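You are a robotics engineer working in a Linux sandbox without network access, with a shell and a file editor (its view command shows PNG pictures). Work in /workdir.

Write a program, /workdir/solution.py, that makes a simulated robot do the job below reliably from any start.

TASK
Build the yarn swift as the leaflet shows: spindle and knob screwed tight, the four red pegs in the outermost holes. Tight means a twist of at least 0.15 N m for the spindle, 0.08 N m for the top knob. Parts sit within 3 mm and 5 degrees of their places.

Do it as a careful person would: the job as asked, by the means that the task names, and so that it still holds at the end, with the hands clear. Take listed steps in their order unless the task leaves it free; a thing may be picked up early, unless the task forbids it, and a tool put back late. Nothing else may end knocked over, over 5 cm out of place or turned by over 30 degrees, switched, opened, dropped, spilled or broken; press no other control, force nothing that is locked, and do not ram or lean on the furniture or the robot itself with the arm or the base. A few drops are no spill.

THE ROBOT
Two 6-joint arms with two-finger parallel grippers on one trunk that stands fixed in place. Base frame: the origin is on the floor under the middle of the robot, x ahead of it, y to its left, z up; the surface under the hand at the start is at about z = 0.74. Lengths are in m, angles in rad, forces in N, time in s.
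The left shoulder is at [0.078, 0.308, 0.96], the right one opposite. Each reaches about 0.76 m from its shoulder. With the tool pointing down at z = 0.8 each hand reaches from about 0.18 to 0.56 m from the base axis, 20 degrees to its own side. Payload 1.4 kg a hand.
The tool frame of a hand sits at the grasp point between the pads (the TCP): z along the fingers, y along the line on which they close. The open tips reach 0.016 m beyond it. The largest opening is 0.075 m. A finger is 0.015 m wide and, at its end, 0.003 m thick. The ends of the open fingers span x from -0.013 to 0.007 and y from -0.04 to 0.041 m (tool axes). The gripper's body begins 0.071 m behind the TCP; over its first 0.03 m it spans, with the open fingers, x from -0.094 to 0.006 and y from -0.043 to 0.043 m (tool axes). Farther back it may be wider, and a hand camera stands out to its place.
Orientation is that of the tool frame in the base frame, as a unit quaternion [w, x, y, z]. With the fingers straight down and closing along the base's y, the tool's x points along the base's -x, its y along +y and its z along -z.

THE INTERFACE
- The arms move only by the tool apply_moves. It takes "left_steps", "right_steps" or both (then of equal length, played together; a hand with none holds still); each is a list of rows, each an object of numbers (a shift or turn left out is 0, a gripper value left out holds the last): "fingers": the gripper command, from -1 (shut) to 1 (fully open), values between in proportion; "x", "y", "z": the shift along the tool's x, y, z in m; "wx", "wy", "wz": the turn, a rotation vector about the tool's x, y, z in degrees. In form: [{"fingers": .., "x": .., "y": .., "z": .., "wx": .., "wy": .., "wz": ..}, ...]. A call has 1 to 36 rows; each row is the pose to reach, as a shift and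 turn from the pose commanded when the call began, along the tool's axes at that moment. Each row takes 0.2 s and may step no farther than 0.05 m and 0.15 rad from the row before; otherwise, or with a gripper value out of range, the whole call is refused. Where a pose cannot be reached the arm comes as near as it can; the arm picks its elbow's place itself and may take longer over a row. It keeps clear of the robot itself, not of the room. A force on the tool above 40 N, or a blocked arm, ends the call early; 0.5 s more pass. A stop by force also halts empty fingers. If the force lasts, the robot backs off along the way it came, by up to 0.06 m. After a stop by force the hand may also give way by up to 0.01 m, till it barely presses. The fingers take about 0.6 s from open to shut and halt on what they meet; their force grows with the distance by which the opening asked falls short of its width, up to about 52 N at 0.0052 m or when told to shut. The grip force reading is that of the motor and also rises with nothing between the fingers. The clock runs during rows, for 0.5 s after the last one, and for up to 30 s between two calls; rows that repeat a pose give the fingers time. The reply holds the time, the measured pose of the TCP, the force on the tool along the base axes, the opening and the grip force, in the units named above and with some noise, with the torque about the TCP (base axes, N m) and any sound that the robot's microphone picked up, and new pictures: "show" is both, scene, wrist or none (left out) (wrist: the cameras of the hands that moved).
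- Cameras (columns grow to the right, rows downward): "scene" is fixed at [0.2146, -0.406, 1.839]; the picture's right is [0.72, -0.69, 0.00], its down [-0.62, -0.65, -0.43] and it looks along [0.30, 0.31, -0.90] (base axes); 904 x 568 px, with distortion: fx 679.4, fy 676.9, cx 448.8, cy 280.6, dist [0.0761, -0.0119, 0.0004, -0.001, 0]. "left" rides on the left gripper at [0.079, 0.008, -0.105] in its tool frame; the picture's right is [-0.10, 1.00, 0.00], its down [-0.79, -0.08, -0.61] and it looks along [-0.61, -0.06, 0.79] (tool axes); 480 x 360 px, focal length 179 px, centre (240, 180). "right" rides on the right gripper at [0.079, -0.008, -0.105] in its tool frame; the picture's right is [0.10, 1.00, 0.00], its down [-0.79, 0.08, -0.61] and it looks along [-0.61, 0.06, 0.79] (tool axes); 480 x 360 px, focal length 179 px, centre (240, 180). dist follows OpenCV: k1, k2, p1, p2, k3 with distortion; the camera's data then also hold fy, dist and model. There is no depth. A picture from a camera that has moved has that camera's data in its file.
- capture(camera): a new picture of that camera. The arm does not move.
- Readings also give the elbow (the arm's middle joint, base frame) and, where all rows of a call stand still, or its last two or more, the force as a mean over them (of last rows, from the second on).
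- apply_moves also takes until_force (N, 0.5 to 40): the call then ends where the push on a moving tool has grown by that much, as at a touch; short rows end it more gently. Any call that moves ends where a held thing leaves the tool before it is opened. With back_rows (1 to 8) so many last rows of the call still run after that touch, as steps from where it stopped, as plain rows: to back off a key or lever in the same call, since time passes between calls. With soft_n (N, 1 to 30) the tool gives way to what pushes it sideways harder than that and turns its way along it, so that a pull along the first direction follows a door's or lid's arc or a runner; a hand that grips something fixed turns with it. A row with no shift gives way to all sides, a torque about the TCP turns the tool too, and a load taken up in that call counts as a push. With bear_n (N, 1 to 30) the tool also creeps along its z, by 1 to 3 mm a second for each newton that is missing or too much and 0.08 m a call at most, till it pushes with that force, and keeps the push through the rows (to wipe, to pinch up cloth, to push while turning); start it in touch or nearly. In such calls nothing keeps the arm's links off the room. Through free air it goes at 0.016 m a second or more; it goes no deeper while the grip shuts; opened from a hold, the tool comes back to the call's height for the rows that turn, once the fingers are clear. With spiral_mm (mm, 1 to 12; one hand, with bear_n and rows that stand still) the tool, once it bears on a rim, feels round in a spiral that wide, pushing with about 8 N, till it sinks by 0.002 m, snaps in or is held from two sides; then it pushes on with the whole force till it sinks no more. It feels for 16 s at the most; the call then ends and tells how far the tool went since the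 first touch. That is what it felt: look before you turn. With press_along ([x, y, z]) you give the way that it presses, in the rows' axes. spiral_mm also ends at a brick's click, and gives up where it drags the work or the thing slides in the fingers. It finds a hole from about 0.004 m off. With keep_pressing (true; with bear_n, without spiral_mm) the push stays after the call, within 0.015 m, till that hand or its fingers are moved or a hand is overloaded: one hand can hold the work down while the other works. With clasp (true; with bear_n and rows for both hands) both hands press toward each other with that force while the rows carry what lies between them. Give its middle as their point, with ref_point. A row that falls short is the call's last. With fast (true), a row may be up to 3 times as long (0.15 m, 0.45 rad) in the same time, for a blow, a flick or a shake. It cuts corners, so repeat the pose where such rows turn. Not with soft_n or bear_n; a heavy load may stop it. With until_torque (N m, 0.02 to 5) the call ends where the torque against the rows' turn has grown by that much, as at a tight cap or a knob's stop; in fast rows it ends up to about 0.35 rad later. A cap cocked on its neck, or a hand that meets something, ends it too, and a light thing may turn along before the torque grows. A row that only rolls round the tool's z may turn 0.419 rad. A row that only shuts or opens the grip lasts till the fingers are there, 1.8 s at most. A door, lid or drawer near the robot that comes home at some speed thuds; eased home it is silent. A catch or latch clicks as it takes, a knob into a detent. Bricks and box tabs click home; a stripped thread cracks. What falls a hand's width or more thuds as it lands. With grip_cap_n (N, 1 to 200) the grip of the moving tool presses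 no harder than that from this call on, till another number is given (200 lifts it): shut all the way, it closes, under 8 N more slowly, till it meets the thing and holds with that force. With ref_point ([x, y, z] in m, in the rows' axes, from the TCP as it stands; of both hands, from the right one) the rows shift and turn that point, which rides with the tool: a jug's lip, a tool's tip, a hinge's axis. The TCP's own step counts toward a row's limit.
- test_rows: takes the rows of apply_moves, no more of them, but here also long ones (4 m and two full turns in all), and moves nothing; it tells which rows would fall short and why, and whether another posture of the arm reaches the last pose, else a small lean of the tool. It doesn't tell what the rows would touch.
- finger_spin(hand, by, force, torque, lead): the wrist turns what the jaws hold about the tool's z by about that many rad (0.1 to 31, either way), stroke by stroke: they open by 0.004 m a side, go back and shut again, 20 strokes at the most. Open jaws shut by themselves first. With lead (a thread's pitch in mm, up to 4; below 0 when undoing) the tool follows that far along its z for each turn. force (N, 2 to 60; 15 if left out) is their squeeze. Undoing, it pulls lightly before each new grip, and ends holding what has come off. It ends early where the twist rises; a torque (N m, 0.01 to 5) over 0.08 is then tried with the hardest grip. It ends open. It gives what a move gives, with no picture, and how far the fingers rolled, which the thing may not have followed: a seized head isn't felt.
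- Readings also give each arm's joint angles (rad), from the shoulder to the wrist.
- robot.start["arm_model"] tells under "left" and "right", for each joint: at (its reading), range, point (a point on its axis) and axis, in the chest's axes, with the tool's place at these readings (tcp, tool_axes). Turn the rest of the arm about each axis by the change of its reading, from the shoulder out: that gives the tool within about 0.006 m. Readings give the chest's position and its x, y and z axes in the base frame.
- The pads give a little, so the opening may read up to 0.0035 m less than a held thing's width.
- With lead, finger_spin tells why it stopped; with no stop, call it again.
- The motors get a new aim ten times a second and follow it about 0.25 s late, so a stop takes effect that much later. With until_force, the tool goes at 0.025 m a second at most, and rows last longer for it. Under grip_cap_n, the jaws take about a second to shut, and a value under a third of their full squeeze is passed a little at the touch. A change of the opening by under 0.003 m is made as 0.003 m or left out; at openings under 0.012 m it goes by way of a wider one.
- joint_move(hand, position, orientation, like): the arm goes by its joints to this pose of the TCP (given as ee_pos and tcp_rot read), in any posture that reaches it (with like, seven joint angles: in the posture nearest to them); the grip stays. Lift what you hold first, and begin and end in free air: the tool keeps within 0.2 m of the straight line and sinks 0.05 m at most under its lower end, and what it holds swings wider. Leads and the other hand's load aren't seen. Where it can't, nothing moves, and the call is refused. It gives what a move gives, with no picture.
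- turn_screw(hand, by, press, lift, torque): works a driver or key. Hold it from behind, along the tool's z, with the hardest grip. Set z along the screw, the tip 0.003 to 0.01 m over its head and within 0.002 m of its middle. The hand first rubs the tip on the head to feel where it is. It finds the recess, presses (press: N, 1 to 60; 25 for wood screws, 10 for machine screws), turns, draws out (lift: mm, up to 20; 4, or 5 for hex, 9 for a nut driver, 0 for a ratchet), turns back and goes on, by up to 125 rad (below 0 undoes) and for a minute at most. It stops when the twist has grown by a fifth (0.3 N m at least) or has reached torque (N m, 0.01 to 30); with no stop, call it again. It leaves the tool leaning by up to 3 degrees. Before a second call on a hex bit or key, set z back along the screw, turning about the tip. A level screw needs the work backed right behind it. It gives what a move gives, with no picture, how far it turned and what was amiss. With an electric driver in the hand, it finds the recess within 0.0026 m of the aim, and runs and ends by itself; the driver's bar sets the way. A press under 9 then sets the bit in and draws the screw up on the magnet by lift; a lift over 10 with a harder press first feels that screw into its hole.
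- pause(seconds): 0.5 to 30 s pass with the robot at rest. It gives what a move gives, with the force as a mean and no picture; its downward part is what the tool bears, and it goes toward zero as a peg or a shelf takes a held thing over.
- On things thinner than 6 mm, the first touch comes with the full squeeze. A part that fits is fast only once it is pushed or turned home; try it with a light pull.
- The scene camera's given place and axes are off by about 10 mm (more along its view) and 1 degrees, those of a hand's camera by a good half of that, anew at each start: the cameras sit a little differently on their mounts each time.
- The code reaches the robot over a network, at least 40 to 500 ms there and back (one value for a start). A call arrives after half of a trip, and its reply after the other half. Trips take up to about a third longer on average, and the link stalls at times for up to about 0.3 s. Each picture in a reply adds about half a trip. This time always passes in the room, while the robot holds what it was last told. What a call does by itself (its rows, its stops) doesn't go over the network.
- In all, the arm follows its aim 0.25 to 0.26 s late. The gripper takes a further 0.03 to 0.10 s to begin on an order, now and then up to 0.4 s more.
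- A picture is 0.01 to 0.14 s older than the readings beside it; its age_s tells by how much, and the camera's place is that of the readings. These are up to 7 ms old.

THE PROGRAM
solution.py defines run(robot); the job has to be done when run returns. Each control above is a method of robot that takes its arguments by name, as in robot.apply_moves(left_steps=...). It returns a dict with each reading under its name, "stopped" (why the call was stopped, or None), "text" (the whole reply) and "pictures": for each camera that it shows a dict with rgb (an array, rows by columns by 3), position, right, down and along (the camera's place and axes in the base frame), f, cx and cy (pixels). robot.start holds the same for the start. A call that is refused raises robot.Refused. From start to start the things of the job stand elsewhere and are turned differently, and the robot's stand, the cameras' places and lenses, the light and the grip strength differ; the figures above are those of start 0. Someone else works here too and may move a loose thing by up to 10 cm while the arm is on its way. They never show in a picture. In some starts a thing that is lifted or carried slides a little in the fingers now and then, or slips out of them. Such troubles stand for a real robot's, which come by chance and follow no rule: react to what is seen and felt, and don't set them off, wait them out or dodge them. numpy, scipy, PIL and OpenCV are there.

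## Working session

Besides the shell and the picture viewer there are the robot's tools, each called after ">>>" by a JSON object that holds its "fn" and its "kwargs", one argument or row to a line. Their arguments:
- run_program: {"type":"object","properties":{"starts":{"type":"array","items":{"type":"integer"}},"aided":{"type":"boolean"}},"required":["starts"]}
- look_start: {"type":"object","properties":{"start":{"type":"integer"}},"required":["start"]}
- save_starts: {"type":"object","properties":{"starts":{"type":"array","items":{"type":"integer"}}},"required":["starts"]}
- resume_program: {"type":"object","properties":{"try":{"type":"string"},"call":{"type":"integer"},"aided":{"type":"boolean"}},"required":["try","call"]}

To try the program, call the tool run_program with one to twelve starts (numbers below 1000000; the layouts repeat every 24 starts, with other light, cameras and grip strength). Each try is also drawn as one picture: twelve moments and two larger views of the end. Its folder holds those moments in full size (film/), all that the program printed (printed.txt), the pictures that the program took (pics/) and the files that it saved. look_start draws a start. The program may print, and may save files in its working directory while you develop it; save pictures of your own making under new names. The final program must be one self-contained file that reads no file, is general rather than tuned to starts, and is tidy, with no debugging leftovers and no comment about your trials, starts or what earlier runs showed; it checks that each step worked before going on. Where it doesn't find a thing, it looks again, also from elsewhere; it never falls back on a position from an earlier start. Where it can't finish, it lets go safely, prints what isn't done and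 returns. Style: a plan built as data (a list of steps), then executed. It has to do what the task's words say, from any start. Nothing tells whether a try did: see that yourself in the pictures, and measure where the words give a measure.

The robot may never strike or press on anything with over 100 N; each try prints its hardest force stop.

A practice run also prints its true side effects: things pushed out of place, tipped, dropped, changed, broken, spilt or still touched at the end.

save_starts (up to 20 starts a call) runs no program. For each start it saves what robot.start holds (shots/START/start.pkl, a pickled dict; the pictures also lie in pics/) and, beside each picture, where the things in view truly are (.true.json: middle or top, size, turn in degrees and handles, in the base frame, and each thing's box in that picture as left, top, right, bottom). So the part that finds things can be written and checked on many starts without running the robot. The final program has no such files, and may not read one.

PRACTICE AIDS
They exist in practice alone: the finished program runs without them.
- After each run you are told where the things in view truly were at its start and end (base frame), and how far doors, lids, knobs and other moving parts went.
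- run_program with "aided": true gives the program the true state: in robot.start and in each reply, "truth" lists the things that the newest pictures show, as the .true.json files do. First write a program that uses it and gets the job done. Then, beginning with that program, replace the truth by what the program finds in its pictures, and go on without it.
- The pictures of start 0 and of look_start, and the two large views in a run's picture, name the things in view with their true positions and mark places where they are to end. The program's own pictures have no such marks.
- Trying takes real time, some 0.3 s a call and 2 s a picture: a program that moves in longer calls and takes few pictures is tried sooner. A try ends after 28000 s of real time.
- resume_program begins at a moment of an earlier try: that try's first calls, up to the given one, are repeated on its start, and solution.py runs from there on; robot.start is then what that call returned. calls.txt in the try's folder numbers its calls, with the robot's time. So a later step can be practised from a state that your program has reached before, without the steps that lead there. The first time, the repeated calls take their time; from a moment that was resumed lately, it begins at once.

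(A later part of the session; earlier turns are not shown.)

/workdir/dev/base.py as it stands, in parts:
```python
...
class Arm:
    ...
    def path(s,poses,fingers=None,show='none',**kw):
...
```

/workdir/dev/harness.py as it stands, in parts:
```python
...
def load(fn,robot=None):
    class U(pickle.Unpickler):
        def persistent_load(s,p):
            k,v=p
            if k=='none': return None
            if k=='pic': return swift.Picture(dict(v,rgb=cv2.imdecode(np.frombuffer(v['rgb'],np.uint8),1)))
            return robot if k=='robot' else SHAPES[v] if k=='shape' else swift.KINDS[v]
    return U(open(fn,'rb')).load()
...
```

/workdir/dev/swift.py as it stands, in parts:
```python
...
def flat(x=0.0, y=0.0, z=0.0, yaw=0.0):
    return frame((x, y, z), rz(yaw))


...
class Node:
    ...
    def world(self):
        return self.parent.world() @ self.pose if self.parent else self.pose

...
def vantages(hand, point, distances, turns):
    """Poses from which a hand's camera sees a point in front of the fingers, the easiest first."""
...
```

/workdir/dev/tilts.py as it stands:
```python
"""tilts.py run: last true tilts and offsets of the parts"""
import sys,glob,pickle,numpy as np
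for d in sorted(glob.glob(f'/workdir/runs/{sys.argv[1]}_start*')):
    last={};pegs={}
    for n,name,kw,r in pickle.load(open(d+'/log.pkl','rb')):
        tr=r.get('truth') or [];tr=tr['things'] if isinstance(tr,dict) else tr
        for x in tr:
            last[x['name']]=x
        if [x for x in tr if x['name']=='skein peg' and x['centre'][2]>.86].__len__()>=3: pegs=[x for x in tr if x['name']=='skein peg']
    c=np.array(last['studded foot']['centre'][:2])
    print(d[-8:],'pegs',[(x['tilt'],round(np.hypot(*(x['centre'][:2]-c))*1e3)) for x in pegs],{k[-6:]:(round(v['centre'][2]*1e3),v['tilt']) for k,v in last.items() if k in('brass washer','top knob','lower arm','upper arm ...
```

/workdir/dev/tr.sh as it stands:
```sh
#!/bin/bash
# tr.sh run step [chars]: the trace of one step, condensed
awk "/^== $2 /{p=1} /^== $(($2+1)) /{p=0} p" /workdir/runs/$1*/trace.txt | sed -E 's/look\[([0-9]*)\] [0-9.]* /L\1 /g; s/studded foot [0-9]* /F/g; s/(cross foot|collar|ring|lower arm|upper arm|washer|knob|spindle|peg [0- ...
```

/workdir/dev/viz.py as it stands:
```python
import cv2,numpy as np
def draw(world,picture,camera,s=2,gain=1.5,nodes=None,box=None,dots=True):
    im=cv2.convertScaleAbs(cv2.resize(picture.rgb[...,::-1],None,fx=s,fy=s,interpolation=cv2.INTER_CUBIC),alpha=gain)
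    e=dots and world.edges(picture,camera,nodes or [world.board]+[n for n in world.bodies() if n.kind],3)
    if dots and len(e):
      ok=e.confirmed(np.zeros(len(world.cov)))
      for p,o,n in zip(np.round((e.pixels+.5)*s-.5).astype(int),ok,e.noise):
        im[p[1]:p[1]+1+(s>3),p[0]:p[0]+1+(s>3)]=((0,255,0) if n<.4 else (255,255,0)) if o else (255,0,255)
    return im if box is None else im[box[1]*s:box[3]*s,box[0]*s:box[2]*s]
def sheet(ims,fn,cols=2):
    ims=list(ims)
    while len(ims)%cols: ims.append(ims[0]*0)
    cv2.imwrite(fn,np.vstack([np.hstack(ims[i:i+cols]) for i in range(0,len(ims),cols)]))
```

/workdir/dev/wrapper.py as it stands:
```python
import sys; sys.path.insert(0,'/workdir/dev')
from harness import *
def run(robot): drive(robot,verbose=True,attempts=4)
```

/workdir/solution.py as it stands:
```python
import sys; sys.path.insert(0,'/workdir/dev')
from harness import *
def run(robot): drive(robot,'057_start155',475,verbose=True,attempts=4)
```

>>> {"fn": "resume_program", "kwargs": {
  "try": "057_start155",
  "call": 475,
  "aided": true
}}

```text
start 155: the program ran to its end; ended at 1288 s after 21 calls; force stops 0; side effects: none; picture: runs/058_start155/film.png
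truly, at the start (base frame, m): studded foot middle [0.485, 0.05, 0.763], turned -90.0 degrees; cross foot middle [0.475, -0.285, 0.758], turned 0.0 degrees; wooden collar middle [0.567, -0.126, 0.768], turned 117.0 degrees; bearing ring middle [0.541, -0.212, 0.752], turned -2.0 degrees; lower arm middle [0.289, 0.175, 0.757], turned -88.0 degrees; upper arm middle [0.338, 0.05, 0.757], turned -90.0 degrees; brass washer middle [0.305, -0.22, 0.758], turned -90.0 degrees; skein peg middle [0.56, 0.375, 0.796], turned -90.0 degrees; skein peg middle [0.49, 0.375, 0.796], turned -90.0 degrees; skein peg middle [0.56, 0.32, 0.796], turned -90.0 degrees; skein peg middle [0.49, 0.32, 0.796], turned -90.0 degrees; spindle middle [0.56, 0.24, 0.788], turned -90.0 degrees; top knob middle [0.45, -0.205, 0.757], turned -90.0 degrees; tea towel middle [0.402, 0.551, 0.76], its own corners [[0.445, 0.538, 0.741], [0.481, 0.658, 0.742], [0.404, 0.638, 0.742], [0.287, 0.494, 0.741]], 24% lying open; work board middle [0.43, 0.05, 0.752], turned -90.0 degrees; swift leaflet middle [0.727, -0.283, 0.873], turned -90.0 degrees
truly, at the end (base frame, m): studded foot middle [0.429, 0.116, 0.764], turned -95.0 degrees; cross foot middle [0.43, 0.115, 0.758], turned -5.0 degrees; wooden collar middle [0.43, 0.116, 0.788], turned 132.0 degrees; lower arm middle [0.429, 0.116, 0.825], turned -94.0 degrees; upper arm middle [0.429, 0.116, 0.825], turned -6.0 degrees; brass washer middle [0.43, 0.116, 0.836], turned -88.0 degrees; skein peg middle [0.442, 0.306, 0.868], turned -104.0 degrees; skein peg middle [0.24, 0.135, 0.868], turned -156.0 degrees; skein peg middle [0.618, 0.098, 0.868], turned -116.0 degrees; skein peg middle [0.416, -0.073, 0.868], turned -143.0 degrees;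 top knob middle [0.429, 0.116, 0.848], turned -64.0 degrees; tea towel middle [0.402, 0.551, 0.76], its own corners [[0.445, 0.538, 0.741], [0.481, 0.658, 0.742], [0.404, 0.638, 0.742], [0.287, 0.494, 0.741]], 24% lying open
DONE
19@488/32s 20@490/38s 21@491/40s 22@492/43s
```

```bash
cd /workdir; for k in 19 20 21 22; do dev/tr.sh 058_start155 $k 900; done; python3 dev/tilts.py 058
```

```text
== 19 see that peg 1 stands upright @475 t=0 L477 465:0.89 102:0.90 lean [-0.5,-0.2,0.0,5.7,80.8,-0.2]; L478 62:0.95 L479 81:0.99 L480 111:1.00 L488 459:0.86 102:0.79 lean [-0.2,0.1,0.0,5.7,-0.6,0.0]; truth [([442,306,868],-104.0,0),([240,135,868],-156.0,0),([618,98,868],-116.0,0),([416,-73,868],-143.0,0)] foot [([429,116,764],-95.0,0)] studd [0,0,0] peg 1 [0,-1,1]

== 20 see that peg 2 stands upright @488 t=32 L490 284:0.88 84:0.73 lean [0.2,0.1,-0.0,-0.5,0.2,0.0]; truth [([442,306,868],-104.0,0),([240,135,868],-156.0,0),([618,98,868],-116.0,0),([416,-73,868],-143.0,0)] foot [([429,116,764],-95.0,0)] studd [0,0,0] peg 2 [-1,0,1]

== 21 see that peg 3 stands upright @490 t=38 L491 265:0.97 126:0.98 lean [-0.2,-0.1,0.0,2.1,16.3,-0.0]; truth [([442,306,868],-104.0,0),([240,135,868],-156.0,0),([618,98,868],-116.0,0),([416,-73,868],-143.0,0)] foot [([429,116,764],-95.0,0)] studd [0,0,0] peg 3 [-1,-1,0]

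== 22 see that peg 4 stands upright @491 t=40 L492 438:0.87 81:0.74 lean [0.3,0.0,-0.0,-4.3,-12.7,-0.0]; truth [([442,306,868],-104.0,0),([240,135,868],-156.0,0),([618,98,868],-116.0,0),([416,-73,868],-143.0,0)] foot [([429,116,764],-95.0,0)] studd [0,0,0] peg 4 [-1,0,0]DONE19@488/32s 20@490/38s 21@491/40s 22@492/43s

start155 pegs [(0, 190), (0, 190), (0, 190), (0, 189)] {'s foot': (758, 0), 'collar': (788, 0), 'g ring': (812, 0), 'er arm': (825, 0), 'washer': (836, 0), 'p knob': (848, 0)}
```

```bash
cd /workdir; export OMP_NUM_THREADS=1 OPENBLAS_NUM_THREADS=1; ls -d runs/0[345]*_start* | wc -l; grep -l "left the tool" runs/0*/trace.txt runs/0*/printed.txt 2>/dev/null | tr '\n' ' '; echo; grep -h "^!!" runs/04[5-9]*/printed.txt runs/05*/printed.txt | sed -E 's/@[0-9]+ //; s/ \[.*//' | sort | uniq -c | sort -rn | head -40; cat > dev/t_regard.py <<'P'
"""offline: is there a view of each peg, whichever way the arms stand"""
import sys,glob,re,os;sys.path.insert(0,'/workdir/dev')
from harness import *
import swift as S
S.TRACE=lambda *a:None
for d in sorted(glob.glob('/workdir/runs/057_start*')):
    n=max(int(f[:-4]) for f in os.listdir(d+'/snap'));b,_=load(f'{d}/snap/{n}.pkl');arm=b.parts['lower arm'];p0=arm.pose;out=''
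    for yaw in range(-45,45,10):
        arm.pose=p0@S.flat(yaw=yaw*S.DEG);out+=' '
        for name in S.PEGS:
            pt=b.parts[name].world()[:3,3]
            out+=str(sum(len(S.vantages(h,pt,0.2+np.array([0,.04,.08]),(0,35,-35)))>0 for h in b.hands))
    print(d[-8:],out)
P
python3 dev/t_regard.py
```

```text
119
runs/043_start52/trace.txt runs/012_start8/printed.txt runs/014_start1/printed.txt 
      4 !! 13 the arms cannot be brought in line in slide>steer
      4 !! 11 no hand can bring the knob to its place in fit>bring>route
      3 !! 9 the washer is not where it was in fit>bring>place>seated>sight>expect
      3 !! 3 no hand has room to turn in screw>longest_stroke
      3 !! 0 not found: lower arm in recover>find
      2 !! 4 the collar is not where it was in fit>bring>take>reach>sight
      2 !! 1 the cross foot does not sit right in fit>bring>place
      1 !! 9 the washer is not where it was in fit>bring>place>seated>sight
      1 !! 9 the washer does not sit right in fit>bring>place
      1 !! 7 the lower arm is not where it was in fit>bring>place>sink>sight
      1 !! 5 the ring is not where it was in fit>bring>take>reach>sight
      1 !! 5 the ring does not sit right in fit>bring>place
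      1 !! 5 the right arm was stopped: stopped in row 4 (right hand): the force on the tool passed its limit at 40 N (the readings are from after the stop); the commanded pose is now the measured one in fit>bring>take>reach>glide>follow>send
      1 !! 4 the collar is not where it was in fit>bring>take>reach>sight>expect
      1 !! 3 the spindle is not where it was in screw>reach>sight
      1 !! 19 the peg 1 is not where it was in inspect>sight>expect
      1 !! 15 the peg 2 is not where it was in peg>fit>bring>place>plunge>poise>sight
      1 !! 15 the peg 2 is not where it was in peg>bring>take>reach>sight
      1 !! 15 the peg 2 is not where it was in peg>bring>place>seated>sight
      1 !! 15 the peg 2 is not where it was in peg>bring>place>plunge>sight
      1 !! 12 the studded foot is not where it was in screw>sight
      1 !! 11 the right arm does not reach far enough in crown>fit>bring>place>sink>gauge>glide>follow
      1 !! 11 the knob is not where it was in crown>fit>bring>take>reach>sight
      1 !! 11 the knob does not sit right in crown>fit>bring>place
      1 !! 0 not found: lower arm, spindle, peg 3, peg 4 in survey>find
      1 !! 0 not found: lower arm, spindle in recover>find
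      1 !! 0 not found: lower arm in survey>find
start131  2222 2222 2222 2222 2222 2222 2222 2222 2222
start138  2222 2222 2222 2222 2222 2222 2222 2222 2222
start144  2222 2222 2222 2222 2222 2222 2222 2222 2222
start150  2222 2222 2222 2222 2222 2222 2222 2222 2222
start151  2222 2222 2222 2222 2222 2222 2222 2222 2222
start152  2222 2222 2222 2222 2222 2222 2222 2222 2222
start153  2222 2222 2222 2222 2222 2222 2222 2222 2222
start154  2222 2222 2222 2222 2222 2222 2222 2222 2222
start155  2222 2222 2222 2222 2222 2222 2222 2222 2222
start156  2222 2222 2222 2222 2222 2222 2222 2222 2222
start157  2221 2221 2221 2222 2222 2222 2222 2222 2222
start158  2222 2222 2222 2222 2222 2222 2222 2222 2222
```

```bash
cd /workdir; cp dev/wrapper.py solution.py
```

```text
(no output)
```

>>> {"fn": "run_program", "kwargs": {
  "starts": [159,160,161,162,163,164,165,166,167,168,169,170],
  "aided": true
}}

```text
start 159: the program ran to its end; ended at 1436 s after 505 calls; force stops 0; side effects: none; picture: runs/059_start159/film.png
truly, at the start (base frame, m): studded foot middle [0.435, 0.05, 0.763], turned -90.0 degrees; cross foot middle [0.425, -0.285, 0.758], turned 0.0 degrees; wooden collar middle [0.49, -0.116, 0.768], turned -111.0 degrees; bearing ring middle [0.34, -0.365, 0.744], turned -38.0 degrees; lower arm middle [0.225, 0.105, 0.757], turned -87.0 degrees; upper arm middle [0.288, 0.05, 0.757], turned -90.0 degrees; brass washer middle [0.255, -0.22, 0.758], turned -90.0 degrees; skein peg middle [0.51, 0.375, 0.796], turned -90.0 degrees; skein peg middle [0.44, 0.375, 0.796], turned -90.0 degrees; skein peg middle [0.51, 0.32, 0.796], turned -90.0 degrees; skein peg middle [0.44, 0.32, 0.796], turned -90.0 degrees; spindle middle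 [0.51, 0.24, 0.788], turned -90.0 degrees; top knob middle [0.4, -0.205, 0.757], turned -90.0 degrees; tea towel middle [0.352, 0.551, 0.76], its own corners [[0.395, 0.538, 0.741], [0.431, 0.658, 0.742], [0.354, 0.638, 0.742], [0.237, 0.494, 0.741]], 24% lying open; work board middle [0.38, 0.05, 0.752], turned -90.0 degrees; orange t-shirt middle [0.646, 0.558, 0.773], its own corners (two of the hem, then the upper outer ends) [[0.689, 0.543, 0.741], [0.635, 0.538, 0.741], [0.547, 0.539, 0.741], [0.691, 0.61, 0.741]], the middle of its top edge [0.616, 0.56, 0.797], 19% lying open
truly, at the end (base frame, m): studded foot middle [0.397, 0.115, 0.764], turned -92.0 degrees; cross foot middle [0.397, 0.115, 0.758], turned -1.0 degrees; wooden collar middle [0.397, 0.115, 0.788], turned -92.0 degrees; lower arm middle [0.396, 0.115, 0.825], turned -91.0 degrees; upper arm middle [0.397, 0.115, 0.825], turned -1.0 degrees; brass washer middle [0.397, 0.115, 0.836], turned -102.0 degrees; skein peg middle [0.398, 0.305, 0.868], turned -102.0 degrees; skein peg middle [0.207, 0.119, 0.868], turned -152.0 degrees; skein peg middle [0.587, 0.112, 0.868], turned -103.0 degrees; top knob middle [0.397, 0.115, 0.848], turned -55.0 degrees; tea towel middle [0.352, 0.551, 0.76], its own corners [[0.395, 0.538, 0.741], [0.431, 0.658, 0.742], [0.354, 0.638, 0.742], [0.237, 0.494, 0.741]], 24% lying open; orange t-shirt middle [0.646, 0.558, 0.773], its own corners (two of the hem, then the upper outer ends) [[0.689, 0.543, 0.741], [0.635, 0.538, 0.741], [0.547, 0.539, 0.741], [0.691, 0.61, 0.741]], the middle of its top edge [0.616, 0.56, 0.797], 19% lying open
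!! 14 @398 the peg 1 is not where it was in peg>fit>bring>place>review>expect [([401, -77, 908], -140.0, 0)]
DONE
0@11/39s 1@29/77s 2@51/124s 3@146/404s 4@171/482s 5@191/543s 6@219/641s 7@238/699s 8@246/730s 9@259/769s 10@271/866s 11@290/921s 12@383/1303s 13@392/1328s 14@429/1415s 15@448/1461s 16@468/1508s 17@486/1562s 18@495/1591s 19@497/1598s 20@499/1606s 21@500/1609s 22@501/1612s

start 160: the program ran to its end; ended at 1287 s after 526 calls; force stops 0; side effects: none; picture: runs/059_start160/film.png
truly, at the start (base frame, m): studded foot middle [0.485, 0.1, 0.763], turned -90.0 degrees; cross foot middle [0.475, -0.235, 0.758], turned 0.0 degrees; wooden collar middle [0.58, -0.085, 0.768], turned 26.0 degrees; bearing ring middle [0.559, -0.149, 0.752], turned -157.0 degrees; lower arm middle [0.278, 0.1, 0.757], turned -90.0 degrees; upper arm middle [0.338, 0.1, 0.757], turned -90.0 degrees; brass washer middle [0.305, -0.17, 0.758], turned -90.0 degrees; skein peg middle [0.56, 0.425, 0.796], turned -90.0 degrees; skein peg middle [0.49, 0.425, 0.796], turned -90.0 degrees; skein peg middle [0.56, 0.37, 0.796], turned -90.0 degrees; skein peg middle [0.49, 0.37, 0.796], turned -90.0 degrees; spindle middle [0.56, 0.29, 0.788], turned -90.0 degrees; top knob middle [0.45, -0.155, 0.757], turned -90.0 degrees; work board middle [0.43, 0.1, 0.752], turned -90.0 degrees; swift leaflet middle [0.725, -0.228, 0.873], turned -91.0 degrees
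truly, at the end (base frame, m): studded foot middle [0.406, 0.134, 0.764], turned -99.0 degrees; cross foot middle [0.406, 0.134, 0.758], turned -8.0 degrees; wooden collar middle [0.406, 0.135, 0.788], turned 49.0 degrees; lower arm middle [0.405, 0.135, 0.825], turned 81.0 degrees; upper arm middle [0.405, 0.135, 0.825], turned -11.0 degrees; brass washer middle [0.405, 0.135, 0.836], turned -63.0 degrees; skein peg middle [0.435, 0.322, 0.868], turned -108.0 degrees; skein peg middle [0.218, 0.17, 0.868], turned -169.0 degrees; skein peg middle [0.592, 0.1, 0.868], turned -120.0 degrees; skein peg middle [0.376, -0.053, 0.868], turned -150.0 degrees; top knob middle [0.406, 0.134, 0.848], turned -68.0 degrees; tea towel middle [0.402, 0.601, 0.76], its own corners [[0.445, 0.588, 0.741], [0.481, 0.708, 0.742], [0.404, 0.688, 0.742], [0.287, 0.544, 0.741]], 24% lying open; work board middle [0.43, 0.1, 0.752], turned -90.0 degrees
DONE
0@11/35s 1@40/111s 2@64/155s 3@160/431s 4@195/545s 5@212/587s 6@235/647s 7@258/723s 8@267/750s 9@282/791s 10@293/869s 11@312/921s 12@404/1273s 13@420/1310s 14@441/1351s 15@463/1395s 16@480/1435s 17@499/1473s 18@516/1511s 19@518/1516s 20@520/1523s 21@521/1526s 22@522/1527s

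start 161: the program ran to its end; ended at 1127 s after 502 calls; force stops 0; side effects: none; picture: runs/059_start161/film.png
truly, at the start (base frame, m): studded foot middle [0.502, 0.059, 0.763], turned -90.0 degrees; cross foot middle [0.493, -0.276, 0.758], turned 0.0 degrees; wooden collar middle [0.566, -0.058, 0.768], turned 75.0 degrees; bearing ring middle [0.362, -0.378, 0.744], turned -81.0 degrees; lower arm middle [0.295, 0.059, 0.757], turned -90.0 degrees; upper arm middle [0.355, 0.059, 0.757], turned -90.0 degrees; brass washer middle [0.323, -0.211, 0.758], turned -90.0 degrees; skein peg middle [0.576, 0.384, 0.796], turned -90.0 degrees; skein peg middle [0.506, 0.384, 0.796], turned -90.0 degrees; skein peg middle [0.576, 0.329, 0.796], turned -90.0 degrees; skein peg middle [0.506, 0.329, 0.796], turned -90.0 degrees; spindle middle [0.576, 0.249, 0.788], turned -90.0 degrees; top knob middle [0.467, -0.196, 0.757], turned -90.0 degrees; tea towel middle [0.402, 0.551, 0.76], its own corners [[0.445, 0.538, 0.741], [0.481, 0.658, 0.742], [0.404, 0.638, 0.742], [0.287, 0.494, 0.741]], 24% lying open; work board middle [0.447, 0.059, 0.752], turned -90.0 degrees
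truly, at the end (base frame, m): studded foot middle [0.414, 0.118, 0.764], turned -107.0 degrees; cross foot middle [0.414, 0.118, 0.758], turned -15.0 degrees; wooden collar middle [0.414, 0.118, 0.788], turned 79.0 degrees; lower arm middle [0.414, 0.119, 0.825], turned 74.0 degrees; upper arm middle [0.414, 0.119, 0.825], turned -18.0 degrees; brass washer middle [0.414, 0.119, 0.836], turned -71.0 degrees; skein peg middle [0.467, 0.302, 0.868], turned -117.0 degrees; skein peg middle [0.233, 0.178, 0.868], turned -168.0 degrees; skein peg middle [0.595, 0.06, 0.868], turned -128.0 degrees; skein peg middle [0.361, -0.063, 0.868], turned -167.0 degrees; top knob middle [0.414, 0.118, 0.848], turned -58.0 degrees; tea towel middle [0.402, 0.551, 0.76], its own corners [[0.445, 0.538, 0.741], [0.481, 0.658, 0.742], [0.404, 0.638, 0.742], [0.287, 0.494, 0.741]], 24% lying open
DONE
0@11/34s 1@26/57s 2@49/96s 3@145/340s 4@172/396s 5@195/456s 6@212/508s 7@236/583s 8@244/607s 9@258/641s 10@270/726s 11@290/777s 12@382/1139s 13@390/1159s 14@409/1210s 15@428/1253s 16@455/1310s 17@475/1348s 18@492/1389s 19@494/1396s 20@496/1402s 21@497/1404s 22@498/1406s

start 162: the program ran to its end; ended at 1240 s after 523 calls; force stops 0; side effects: none; picture: runs/059_start162/film.png
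truly, at the start (base frame, m): studded foot middle [0.442, 0.006, 0.763], turned -90.0 degrees; cross foot middle [0.433, -0.329, 0.758], turned 0.0 degrees; wooden collar middle [0.51, -0.18, 0.768], turned 151.0 degrees; bearing ring middle [0.508, -0.259, 0.752], turned -90.0 degrees; lower arm middle [0.235, 0.005, 0.757], turned -90.0 degrees; upper arm middle [0.295, 0.005, 0.757], turned -90.0 degrees; brass washer middle [0.263, -0.265, 0.758], turned -90.0 degrees; skein peg middle [0.516, 0.331, 0.796], turned -90.0 degrees; skein peg middle [0.446, 0.331, 0.796], turned -90.0 degrees; skein peg middle [0.516, 0.276, 0.796], turned -90.0 degrees; skein peg middle [0.446, 0.276, 0.796], turned -90.0 degrees; spindle middle [0.516, 0.196, 0.788], turned -90.0 degrees; top knob middle [0.408, -0.249, 0.757], turned -90.0 degrees; tea towel middle [0.352, 0.501, 0.76], its own corners [[0.395, 0.488, 0.741], [0.431, 0.608, 0.742], [0.354, 0.588, 0.742], [0.237, 0.444, 0.741]], 24% lying open; work board middle [0.387, 0.005, 0.752], turned -90.0 degrees; swift leaflet middle [0.69, -0.333, 0.873], turned -88.0 degrees
truly, at the end (base frame, m): studded foot middle [0.4, 0.126, 0.764], turned -98.0 degrees; cross foot middle [0.401, 0.126, 0.758], turned -7.0 degrees; wooden collar middle [0.4, 0.126, 0.788], turned 173.0 degrees; lower arm middle [0.4, 0.127, 0.825], turned -97.0 degrees; upper arm middle [0.4, 0.127, 0.825], turned 171.0 degrees; brass washer middle [0.4, 0.127, 0.836], turned -105.0 degrees; skein peg middle [0.423, 0.316, 0.868], turned -97.0 degrees; skein peg middle [0.212, 0.156, 0.868], turned -148.0 degrees; skein peg middle [0.588, 0.098, 0.868], turned -118.0 degrees; skein peg middle [0.377, -0.062, 0.868], turned -137.0 degrees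; top knob middle [0.4, 0.126, 0.848], turned -48.0 degrees; tea towel middle [0.352, 0.501, 0.76], its own corners [[0.395, 0.488, 0.741], [0.431, 0.608, 0.742], [0.354, 0.588, 0.742], [0.237, 0.444, 0.741]], 24% lying open; orange t-shirt middle [0.646, 0.508, 0.773], its own corners (two of the hem, then the upper outer ends) [[0.689, 0.493, 0.741], [0.635, 0.488, 0.741], [0.547, 0.489, 0.741], [0.691, 0.56, 0.741]], the middle of its top edge [0.616, 0.51, 0.797], 19% lying open
DONE
0@15/51s 1@35/99s 2@56/137s 3@157/421s 4@178/474s 5@197/517s 6@212/558s 7@235/625s 8@245/658s 9@259/696s 10@271/790s 11@293/846s 12@383/1212s 13@391/1235s 14@415/1295s 15@434/1338s 16@472/1416s 17@495/1463s 18@513/1506s 19@515/1512s 20@517/1519s 21@518/1523s 22@519/1526s

start 163: the program ran to its end; ended at 1189 s after 530 calls; force stops 0; side effects: none; picture: runs/059_start163/film.png
truly, at the start (base frame, m): studded foot middle [0.441, 0.157, 0.763], turned -91.0 degrees; cross foot middle [0.428, -0.178, 0.758], turned -1.0 degrees; wooden collar middle [0.514, 0.003, 0.768], turned -105.0 degrees; bearing ring middle [0.51, -0.117, 0.752], turned 178.0 degrees; lower arm middle [0.234, 0.159, 0.757], turned -91.0 degrees; upper arm middle [0.294, 0.158, 0.757], turned -91.0 degrees; brass washer middle [0.258, -0.111, 0.758], turned -91.0 degrees; skein peg middle [0.519, 0.481, 0.796], turned -91.0 degrees; skein peg middle [0.449, 0.482, 0.796], turned -91.0 degrees; skein peg middle [0.518, 0.426, 0.796], turned -91.0 degrees; skein peg middle [0.448, 0.427, 0.796], turned -91.0 degrees; spindle middle [0.518, 0.346, 0.788], turned -91.0 degrees; top knob middle [0.404, -0.098, 0.757], turned -91.0 degrees; work board middle [0.386, 0.157, 0.752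], turned -91.0 degrees; swift leaflet middle [0.696, -0.102, 0.873], turned -89.0 degrees
truly, at the end (base frame, m): studded foot middle [0.403, 0.121, 0.764], turned -98.0 degrees; cross foot middle [0.403, 0.121, 0.758], turned -7.0 degrees; wooden collar middle [0.403, 0.121, 0.788], turned -102.0 degrees; lower arm middle [0.403, 0.122, 0.825], turned -97.0 degrees; upper arm middle [0.403, 0.122, 0.825], turned -9.0 degrees; brass washer middle [0.403, 0.121, 0.836], turned -62.0 degrees; skein peg middle [0.427, 0.31, 0.868], turned -117.0 degrees; skein peg middle [0.215, 0.152, 0.868], turned -169.0 degrees; skein peg middle [0.59, 0.091, 0.868], turned -127.0 degrees; skein peg middle [0.378, -0.066, 0.868], turned -168.0 degrees; top knob middle [0.403, 0.121, 0.848], turned -72.0 degrees; tea towel middle [0.352, 0.651, 0.76], its own corners [[0.395, 0.638, 0.741], [0.431, 0.758, 0.742], [0.354, 0.738, 0.742], [0.237, 0.594, 0.741]], 24% lying open; work board middle [0.386, 0.158, 0.752], turned -91.0 degrees
!! 1 @13 the cross foot is not where it was in fit>bring>take>reach>sight>expect [([381, -161, 758], -3.0, 0)]
DONE
0@11/34s 1@33/75s 2@52/109s 3@151/367s 4@175/413s 5@198/478s 6@214/522s 7@236/603s 8@244/622s 9@258/653s 10@268/750s 11@303/852s 12@395/1196s 13@412/1252s 14@434/1295s 15@452/1336s 16@481/1401s 17@503/1443s 18@520/1478s 19@522/1482s 20@524/1488s 21@525/1491s 22@526/1493s

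start 164: the program ran to its end; ended at 1199 s after 505 calls; force stops 0; side effects: none; picture: runs/059_start164/film.png
truly, at the start (base frame, m): studded foot middle [0.491, -0.036, 0.763], turned -91.0 degrees; cross foot middle [0.473, -0.37, 0.758], turned -1.0 degrees; wooden collar middle [0.577, -0.219, 0.768], turned -84.0 degrees; bearing ring middle [0.477, -0.464, 0.744], turned 49.0 degrees; lower arm middle [0.285, -0.03, 0.757], turned -91.0 degrees; upper arm middle [0.345, -0.032, 0.757], turned -91.0 degrees; brass washer middle [0.305, -0.301, 0.758], turned -91.0 degrees; skein peg middle [0.575, 0.287, 0.796], turned -91.0 degrees; skein peg middle [0.505, 0.289, 0.796], turned -91.0 degrees; skein peg middle [0.573, 0.232, 0.796], turned -91.0 degrees; skein peg middle [0.503, 0.234, 0.796], turned -91.0 degrees; spindle middle [0.571, 0.152, 0.788], turned -91.0 degrees; top knob middle [0.45, -0.29, 0.757], turned -91.0 degrees; tea towel middle [0.402, 0.451, 0.76], its own corners [[0.445, 0.438, 0.741], [0.481, 0.558, 0.742], [0.404, 0.538, 0.742], [0.287, 0.394, 0.741]], 24% lying open; work board middle [0.436, -0.034, 0.752], turned -91.0 degrees; orange t-shirt middle [0.696, 0.458, 0.773], its own corners (two of the hem, then the upper outer ends) [[0.739, 0.443, 0.741], [0.685, 0.438, 0.741], [0.597, 0.439, 0.741], [0.741, 0.51, 0.741]], the middle of its top edge [0.666, 0.46, 0.797], 19% lying open
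truly, at the end (base frame, m): studded foot middle [0.389, 0.088, 0.764], turned -95.0 degrees; cross foot middle [0.389, 0.088, 0.758], turned -4.0 degrees; wooden collar middle [0.389, 0.088, 0.788], turned -68.0 degrees; lower arm middle [0.389, 0.088, 0.825], turned -93.0 degrees; upper arm middle [0.389, 0.088, 0.825], turned 175.0 degrees; brass washer middle [0.389, 0.088, 0.836], turned -54.0 degrees; skein peg middle [0.4, 0.278, 0.868], turned -94.0 degrees; skein peg middle [0.2, 0.105, 0.868], turned -145.0 degrees; skein peg middle [0.578, 0.071, 0.868], turned -105.0 degrees; top knob middle [0.389, 0.088, 0.848], turned -57.0 degrees; tea towel middle [0.402, 0.451, 0.76], its own corners [[0.445, 0.438, 0.741], [0.481, 0.558, 0.742], [0.404, 0.538, 0.742], [0.287, 0.394, 0.741]], 24% lying open
!! 1 @21 the cross foot is not where it was in fit>bring>take>reach>sight>expect [([423, -349, 758], -3.0, 0)]
DONE
0@19/62s 1@50/126s 2@74/175s 3@170/455s 4@198/532s 5@214/574s 6@232/622s 7@257/705s 8@266/733s 9@278/765s 10@289/848s 11@307/887s 12@400/1273s 13@409/1304s 14@432/1354s 15@449/1392s 16@469/1436s 17@486/1470s 18@495/1490s 19@497/1495s 20@499/1501s 21@500/1504s 22@501/1506s

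start 165: the program ran to its end; ended at 1453 s after 580 calls; force stops 0; side effects: none; picture: runs/059_start165/film.png
truly, at the start (base frame, m): studded foot middle [0.537, 0.166, 0.763], turned -92.0 degrees; cross foot middle [0.517, -0.169, 0.758], turned -2.0 degrees; wooden collar middle [0.621, 0.019, 0.768], turned -23.0 degrees; bearing ring middle [0.419, -0.268, 0.744], turned 15.0 degrees; lower arm middle [0.33, 0.172, 0.757], turned -92.0 degrees; upper arm middle [0.39, 0.17, 0.757], turned -92.0 degrees; brass washer middle [0.349, -0.098, 0.758], turned -92.0 degrees; skein peg middle [0.622, 0.488, 0.796], turned -92.0 degrees; skein peg middle [0.552, 0.491, 0.796], turned -92.0 degrees; skein peg middle [0.62, 0.434, 0.796], turned -92.0 degrees; skein peg middle [0.55, 0.436, 0.796], turned -92.0 degrees; spindle middle [0.618, 0.354, 0.788], turned -92.0 degrees; top knob middle [0.494, -0.088, 0.757], turned -92.0 degrees; tea towel middle [0.452, 0.651, 0.76], its own corners [[0.495, 0.638, 0.741], [0.531, 0.758, 0.742], [0.454, 0.738, 0.742], [0.337, 0.594, 0.741]], 24% lying open; work board middle [0.482, 0.168, 0.752], turned -92.0 degrees
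truly, at the end (base frame, m): cross foot middle [0.431, 0.121, 0.758], turned 162.0 degrees; wooden collar middle [0.431, 0.121, 0.788], turned -19.0 degrees; bearing ring middle [0.431, 0.122, 0.812], turned 59.0 degrees; lower arm middle [0.43, 0.122, 0.825], turned 88.0 degrees; upper arm middle [0.431, 0.122, 0.825], turned -1.0 degrees; brass washer middle [0.431, 0.122, 0.836], turned -58.0 degrees; skein peg middle [0.622, 0.489, 0.796], turned -92.0 degrees; skein peg middle [0.574, 0.22, 0.755], turned -177.0 degrees; top knob middle [0.431, 0.122, 0.848], turned -140.0 degrees; tea towel middle [0.452, 0.651, 0.76], its own corners [[0.495, 0.638, 0.741], [0.531, 0.758, 0.742], [0.454, 0.738, 0.742], [0.337, 0.594, 0.741]], 24% lying open; work board middle [0.482, 0.168, 0.752], turned -92.0 degrees
!! 14 @444 the peg 1 is not where it was in peg>fit>bring>place>travel>follow>send [([574, 220, 755], -177.0, 90)]
!! 16 @507 the peg 3 is not where it was in peg>fit>bring>take>reach>sight>expect [([240, 124, 868], -150.0, 0), ([424, -68, 868], -132.0, 0), ([574, 220, 755], -177.0, 90)]
!! 16 @548 not found: peg 3 in recover>find [([240, 124, 868], -150.0, 0), ([424, -68, 868], -132.0, 0), ([574, 220, 755], -177.0, 90)]
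!! 16 @574 no hand can bring the peg 3 to its place in peg>bring>route [([240, 124, 868], -150.0, 0), ([424, -68, 868], -132.0, 0), ([574, 220, 755], -177.0, 90)]
!! 16 @577 no hand can bring the peg 3 to its place in peg>bring>route [([240, 124, 868], -150.0, 0), ([424, -68, 868], -132.0, 0), ([574, 220, 755], -177.0, 90)]
GAVE UP at put peg 3 into an outermost hole
LEFT
0@15/43s 1@43/98s 2@66/144s 3@169/409s 4@195/470s 5@228/559s 6@244/599s 7@275/703s 8@283/732s 9@295/758s 10@306/834s 11@325/877s 12@421/1232s 13@437/1267s 14@485/1370s 15@505/1415s 16@577/1581s

start 166: the program ran to its end; ended at 1156 s after 491 calls; force stops 0; side effects: none; picture: runs/059_start166/film.png
truly, at the start (base frame, m): studded foot middle [0.487, 0.058, 0.763], turned -91.0 degrees; cross foot middle [0.471, -0.277, 0.758], turned -1.0 degrees; wooden collar middle [0.576, -0.129, 0.768], turned -58.0 degrees; bearing ring middle [0.535, -0.366, 0.744], turned -29.0 degrees; lower arm middle [0.28, 0.062, 0.757], turned -91.0 degrees; upper arm middle [0.34, 0.061, 0.757], turned -91.0 degrees; brass washer middle [0.302, -0.209, 0.758], turned -91.0 degrees; skein peg middle [0.568, 0.382, 0.796], turned -91.0 degrees; skein peg middle [0.498, 0.383, 0.796], turned -91.0 degrees; skein peg middle [0.567, 0.327, 0.796], turned -91.0 degrees; skein peg middle [0.497, 0.328, 0.796], turned -91.0 degrees; spindle middle [0.565, 0.247, 0.788], turned -91.0 degrees; top knob middle [0.447, -0.196, 0.757], turned -91.0 degrees; tea towel middle [0.402, 0.551, 0.76], its own corners [[0.445, 0.538, 0.741], [0.481, 0.658, 0.742], [0.404, 0.638, 0.742], [0.287, 0.494, 0.741]], 24% lying open; work board middle [0.432, 0.059, 0.752], turned -91.0 degrees; swift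 leaflet middle [0.745, -0.29, 0.873], turned -90.0 degrees
truly, at the end (base frame, m): studded foot middle [0.412, 0.123, 0.764], turned -94.0 degrees; cross foot middle [0.412, 0.123, 0.758], turned -2.0 degrees; wooden collar middle [0.412, 0.123, 0.788], turned -40.0 degrees; lower arm middle [0.412, 0.122, 0.825], turned 88.0 degrees; upper arm middle [0.411, 0.123, 0.825], turned -3.0 degrees; brass washer middle [0.412, 0.123, 0.836], turned -88.0 degrees; skein peg middle [0.42, 0.312, 0.868], turned -102.0 degrees; skein peg middle [0.222, 0.132, 0.868], turned -153.0 degrees; skein peg middle [0.601, 0.113, 0.868], turned -102.0 degrees; skein peg middle [0.404, -0.068, 0.868], turned -152.0 degrees; top knob middle [0.412, 0.123, 0.848], turned -64.0 degrees; tea towel middle [0.402, 0.551, 0.76], its own corners [[0.445, 0.538, 0.741], [0.481, 0.658, 0.742], [0.404, 0.638, 0.742], [0.287, 0.494, 0.741]], 24% lying open
DONE
0@11/30s 1@35/83s 2@54/115s 3@153/385s 4@177/436s 5@196/485s 6@219/556s 7@243/650s 8@251/676s 9@266/711s 10@278/814s 11@302/878s 12@391/1253s 13@400/1284s 14@421/1330s 15@438/1369s 16@455/1409s 17@472/1448s 18@481/1467s 19@483/1472s 20@485/1477s 21@486/1479s 22@487/1481s

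start 167: the program ran to its end; ended at 1311 s after 498 calls; force stops 0; side effects: none; picture: runs/059_start167/film.png
truly, at the start (base frame, m): studded foot middle [0.485, 0.05, 0.763], turned -90.0 degrees; cross foot middle [0.451, -0.286, 0.758], turned 3.0 degrees; wooden collar middle [0.585, -0.207, 0.768], turned -170.0 degrees; bearing ring middle [0.502, -0.365, 0.744], turned -145.0 degrees; lower arm middle [0.278, 0.05, 0.757], turned -90.0 degrees; upper arm middle [0.338, 0.05, 0.757], turned -90.0 degrees; brass washer middle [0.305, -0.22, 0.758], turned -90.0 degrees; skein peg middle [0.56, 0.375, 0.796], turned -90.0 degrees; skein peg middle [0.49, 0.375, 0.796], turned -90.0 degrees; skein peg middle [0.56, 0.32, 0.796], turned -90.0 degrees; skein peg middle [0.49, 0.32, 0.796], turned -90.0 degrees; spindle middle [0.56, 0.24, 0.788], turned -90.0 degrees; top knob middle [0.45, -0.205, 0.757], turned -90.0 degrees; tea towel middle [0.402, 0.551, 0.76], its own corners [[0.445, 0.538, 0.741], [0.481, 0.658, 0.742], [0.404, 0.638, 0.742], [0.287, 0.494, 0.741]], 24% lying open; work board middle [0.43, 0.05, 0.752], turned -90.0 degrees; swift leaflet middle [0.74, -0.241, 0.873], turned -87.0 degrees
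truly, at the end (base frame, m): studded foot middle [0.417, 0.124, 0.764], turned -97.0 degrees; cross foot middle [0.418, 0.124, 0.758], turned -7.0 degrees; wooden collar middle [0.418, 0.124, 0.788], turned -137.0 degrees; lower arm middle [0.417, 0.125, 0.825], turned -97.0 degrees; upper arm middle [0.417, 0.125, 0.825], turned -8.0 degrees; brass washer middle [0.417, 0.125, 0.836], turned -83.0 degrees; skein peg middle [0.44, 0.314, 0.868], turned -107.0 degrees; skein peg middle [0.23, 0.153, 0.868], turned -158.0 degrees; skein peg middle [0.605, 0.097, 0.868], turned -98.0 degrees; skein peg middle [0.394, -0.063, 0.868], turned -147.0 degrees; top knob middle [0.417, 0.124, 0.848], turned -61.0 degrees; tea towel middle [0.402, 0.551, 0.76], its own corners [[0.445, 0.538, 0.741], [0.481, 0.658, 0.742], [0.404, 0.638, 0.742], [0.287, 0.494, 0.741]], 24% lying open
!! 7 @219 the lower arm is not where it was in fit>bring>place>sink>sight>expect [([484, 52, 826], -91.0, 4)]
DONE
0@10/33s 1@29/72s 2@48/107s 3@144/384s 4@166/443s 5@190/520s 6@208/573s 7@235/661s 8@243/688s 9@259/737s 10@271/838s 11@291/900s 12@382/1302s 13@390/1322s 14@412/1370s 15@432/1425s 16@450/1467s 17@471/1513s 18@488/1562s 19@490/1569s 20@492/1576s 21@493/1579s 22@494/1581s

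start 168: the program ran to its end; ended at 1244 s after 521 calls; force stops 0; side effects: none; picture: runs/059_start168/film.png
truly, at the start (base frame, m): studded foot middle [0.495, -0.001, 0.763], turned -89.0 degrees; cross foot middle [0.493, -0.336, 0.758], turned 1.0 degrees; wooden collar middle [0.575, -0.199, 0.768], turned -89.0 degrees; bearing ring middle [0.549, -0.259, 0.752], turned 30.0 degrees; lower arm middle [0.288, -0.006, 0.757], turned -89.0 degrees; upper arm middle [0.348, -0.005, 0.757], turned -89.0 degrees; brass washer middle [0.322, -0.276, 0.758], turned -89.0 degrees; skein peg middle [0.562, 0.326, 0.796], turned -89.0 degrees; skein peg middle [0.492, 0.324, 0.796], turned -89.0 degrees; skein peg middle [0.563, 0.271, 0.796], turned -89.0 degrees; skein peg middle [0.493, 0.269, 0.796], turned -89.0 degrees; spindle middle [0.565, 0.191, 0.788], turned -89.0 degrees; top knob middle [0.466, -0.257, 0.757], turned -89.0 degrees; tea towel middle [0.402, 0.501, 0.76], its own corners [[0.445, 0.488, 0.741], [0.481, 0.608, 0.742], [0.404, 0.588, 0.742], [0.287, 0.444, 0.741]], 24% lying open; work board middle [0.44, -0.003, 0.752], turned -89.0 degrees; swift leaflet middle [0.745, -0.34, 0.873], turned -90.0 degrees
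truly, at the end (base frame, m): studded foot middle [0.406, 0.116, 0.764], turned -92.0 degrees; cross foot middle [0.407, 0.116, 0.758], turned -2.0 degrees; wooden collar middle [0.407, 0.116, 0.788], turned -75.0 degrees; lower arm middle [0.406, 0.117, 0.825], turned -89.0 degrees; upper arm middle [0.406, 0.117, 0.825], turned 1.0 degrees; skein peg middle [0.562, 0.325, 0.796], turned -89.0 degrees; skein peg middle [0.492, 0.324, 0.796], turned -89.0 degrees; skein peg middle [0.563, 0.27, 0.796], turned -89.0 degrees; skein peg middle [0.502, -0.187, 0.755], turned -140.0 degrees; top knob middle [0.406, 0.116, 0.848], turned -54.0 degrees; tea towel middle [0.402, 0.501, 0.76], its own corners [[0.445, 0.488, 0.741], [0.481, 0.608, 0.742], [0.404, 0.588, 0.742], [0.287, 0.444, 0.741]], 24% lying open
!! 14 @461 the peg 1 is not where it was in peg>fit>bring>place>seated>sight>expect [([502, -187, 755], -140.0, 90)]
!! 14 @474 the peg 1 is not where it was in peg>bring>take>reach>sight>expect [([502, -187, 755], -140.0, 90)]
!! 14 @503 the peg 1 is not where it was in peg>bring>take>reach>sight>expect [([502, -187, 755], -140.0, 90)]
!! 14 @517 the peg 1 is not where it was in peg>bring>take>reach>sight>expect [([502, -187, 755], -140.0, 90)]
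GAVE UP at put peg 1 into an outermost hole
LEFT
0@10/31s 1@29/69s 2@51/109s 3@175/415s 4@207/520s 5@228/578s 6@258/689s 7@281/767s 8@289/797s 9@302/830s 10@314/912s 11@332/950s 12@425/1321s 13@433/1342s 14@517/1514s

start 169: the program ran to its end; ended at 1271 s after 541 calls; force stops 0; side effects: none; picture: runs/059_start169/film.png
truly, at the start (base frame, m): studded foot middle [0.485, 0.0, 0.763], turned -90.0 degrees; cross foot middle [0.512, -0.352, 0.758], turned -178.0 degrees; wooden collar middle [0.556, -0.158, 0.768], turned -5.0 degrees; bearing ring middle [0.365, -0.437, 0.744], turned -1.0 degrees; lower arm middle [0.278, 0.0, 0.757], turned -90.0 degrees; upper arm middle [0.338, 0.0, 0.757], turned -90.0 degrees; brass washer middle [0.305, -0.27, 0.758], turned -90.0 degrees; skein peg middle [0.56, 0.325, 0.796], turned -90.0 degrees; skein peg middle [0.49, 0.325, 0.796], turned -90.0 degrees; skein peg middle [0.56, 0.27, 0.796], turned -90.0 degrees; skein peg middle [0.49, 0.27, 0.796], turned -90.0 degrees; spindle middle [0.56, 0.19, 0.788], turned -90.0 degrees; top knob middle [0.45, -0.255, 0.757], turned -90.0 degrees; tea towel middle [0.402, 0.501, 0.76], its own corners [[0.445, 0.488, 0.741], [0.481, 0.608, 0.742], [0.404, 0.588, 0.742], [0.287, 0.444, 0.741]], 24% lying open; work board middle [0.43, 0.0, 0.752], turned -90.0 degrees; swift leaflet middle [0.745, -0.34, 0.873], turned -90.0 degrees
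truly, at the end (base frame, m): studded foot middle [0.426, 0.116, 0.764], turned -97.0 degrees; cross foot middle [0.426, 0.116, 0.758], turned 173.0 degrees; wooden collar middle [0.425, 0.116, 0.788], turned 10.0 degrees; lower arm middle [0.426, 0.116, 0.825], turned -97.0 degrees; upper arm middle [0.426, 0.116, 0.825], turned 171.0 degrees; brass washer middle [0.425, 0.116, 0.836], turned -76.0 degrees; skein peg middle [0.449, 0.305, 0.868], turned -97.0 degrees; skein peg middle [0.238, 0.145, 0.868], turned -148.0 degrees; skein peg middle [0.613, 0.088, 0.868], turned -88.0 degrees; skein peg middle [0.403, -0.072, 0.868], turned -147.0 degrees; top knob middle [0.426, 0.116, 0.848], turned -59.0 degrees; tea towel middle [0.402, 0.501, 0.76], its own corners [[0.445, 0.488, 0.741], [0.481, 0.608, 0.742], [0.404, 0.588, 0.742], [0.287, 0.444, 0.741]], 24% lying open
DONE
0@10/31s 1@26/63s 2@48/102s 3@151/378s 4@176/431s 5@198/493s 6@228/593s 7@264/734s 8@273/766s 9@287/806s 10@299/893s 11@318/950s 12@411/1308s 13@420/1335s 14@451/1396s 15@472/1443s 16@494/1484s 17@513/1524s 18@531/1569s 19@533/1576s 20@535/1585s 21@536/1587s 22@537/1590s

start 170: the program ran to its end; ended at 1157 s after 498 calls; force stops 0; side effects: none; picture: runs/059_start170/film.png
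truly, at the start (base frame, m): studded foot middle [0.485, 0.05, 0.763], turned -90.0 degrees; cross foot middle [0.475, -0.285, 0.758], turned 0.0 degrees; wooden collar middle [0.588, -0.089, 0.768], turned 11.0 degrees; bearing ring middle [0.453, -0.37, 0.744], turned -128.0 degrees; lower arm middle [0.278, 0.05, 0.757], turned -90.0 degrees; upper arm middle [0.338, 0.05, 0.757], turned -90.0 degrees; brass washer middle [0.305, -0.22, 0.758], turned -90.0 degrees; skein peg middle [0.56, 0.375, 0.796], turned -90.0 degrees; skein peg middle [0.49, 0.375, 0.796], turned -90.0 degrees; skein peg middle [0.56, 0.32, 0.796], turned -90.0 degrees; skein peg middle [0.49, 0.32, 0.796], turned -90.0 degrees; spindle middle [0.56, 0.24, 0.788], turned -90.0 degrees; top knob middle [0.45, -0.205, 0.757], turned -90.0 degrees; tea towel middle [0.402, 0.551, 0.76], its own corners [[0.445, 0.538, 0.741], [0.481, 0.658, 0.742], [0.404, 0.638, 0.742], [0.287, 0.494, 0.741]], 24% lying open; work board middle [0.43, 0.05, 0.752], turned -90.0 degrees
truly, at the end (base frame, m): studded foot middle [0.409, 0.119, 0.764], turned -94.0 degrees; cross foot middle [0.409, 0.118, 0.758], turned -4.0 degrees; wooden collar middle [0.409, 0.119, 0.788], turned 25.0 degrees; lower arm middle [0.409, 0.119, 0.825], turned 88.0 degrees; upper arm middle [0.409, 0.119, 0.825], turned -3.0 degrees; brass washer middle [0.409, 0.119, 0.836], turned -74.0 degrees; skein peg middle [0.416, 0.309, 0.868], turned -103.0 degrees; skein peg middle [0.219, 0.13, 0.868], turned -154.0 degrees; skein peg middle [0.599, 0.108, 0.868], turned -113.0 degrees; skein peg middle [0.402, -0.071, 0.868], turned -142.0 degrees; top knob middle [0.409, 0.119, 0.848], turned -62.0 degrees; tea towel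 middle [0.402, 0.551, 0.76], its own corners [[0.445, 0.538, 0.741], [0.481, 0.658, 0.742], [0.404, 0.638, 0.742], [0.287, 0.494, 0.741]], 24% lying open
!! 6 @193 the lower arm is not where it was in mount>fit>bring>place>travel>follow>send [([278, 50, 757], -90.0, 0)]
DONE
0@11/33s 1@26/59s 2@50/105s 3@144/358s 4@168/402s 5@185/440s 6@223/549s 7@241/599s 8@250/623s 9@266/658s 10@278/742s 11@296/782s 12@387/1120s 13@395/1140s 14@412/1183s 15@432/1236s 16@455/1288s 17@479/1337s 18@488/1355s 19@490/1361s 20@492/1367s 21@493/1369s 22@494/1371s
```

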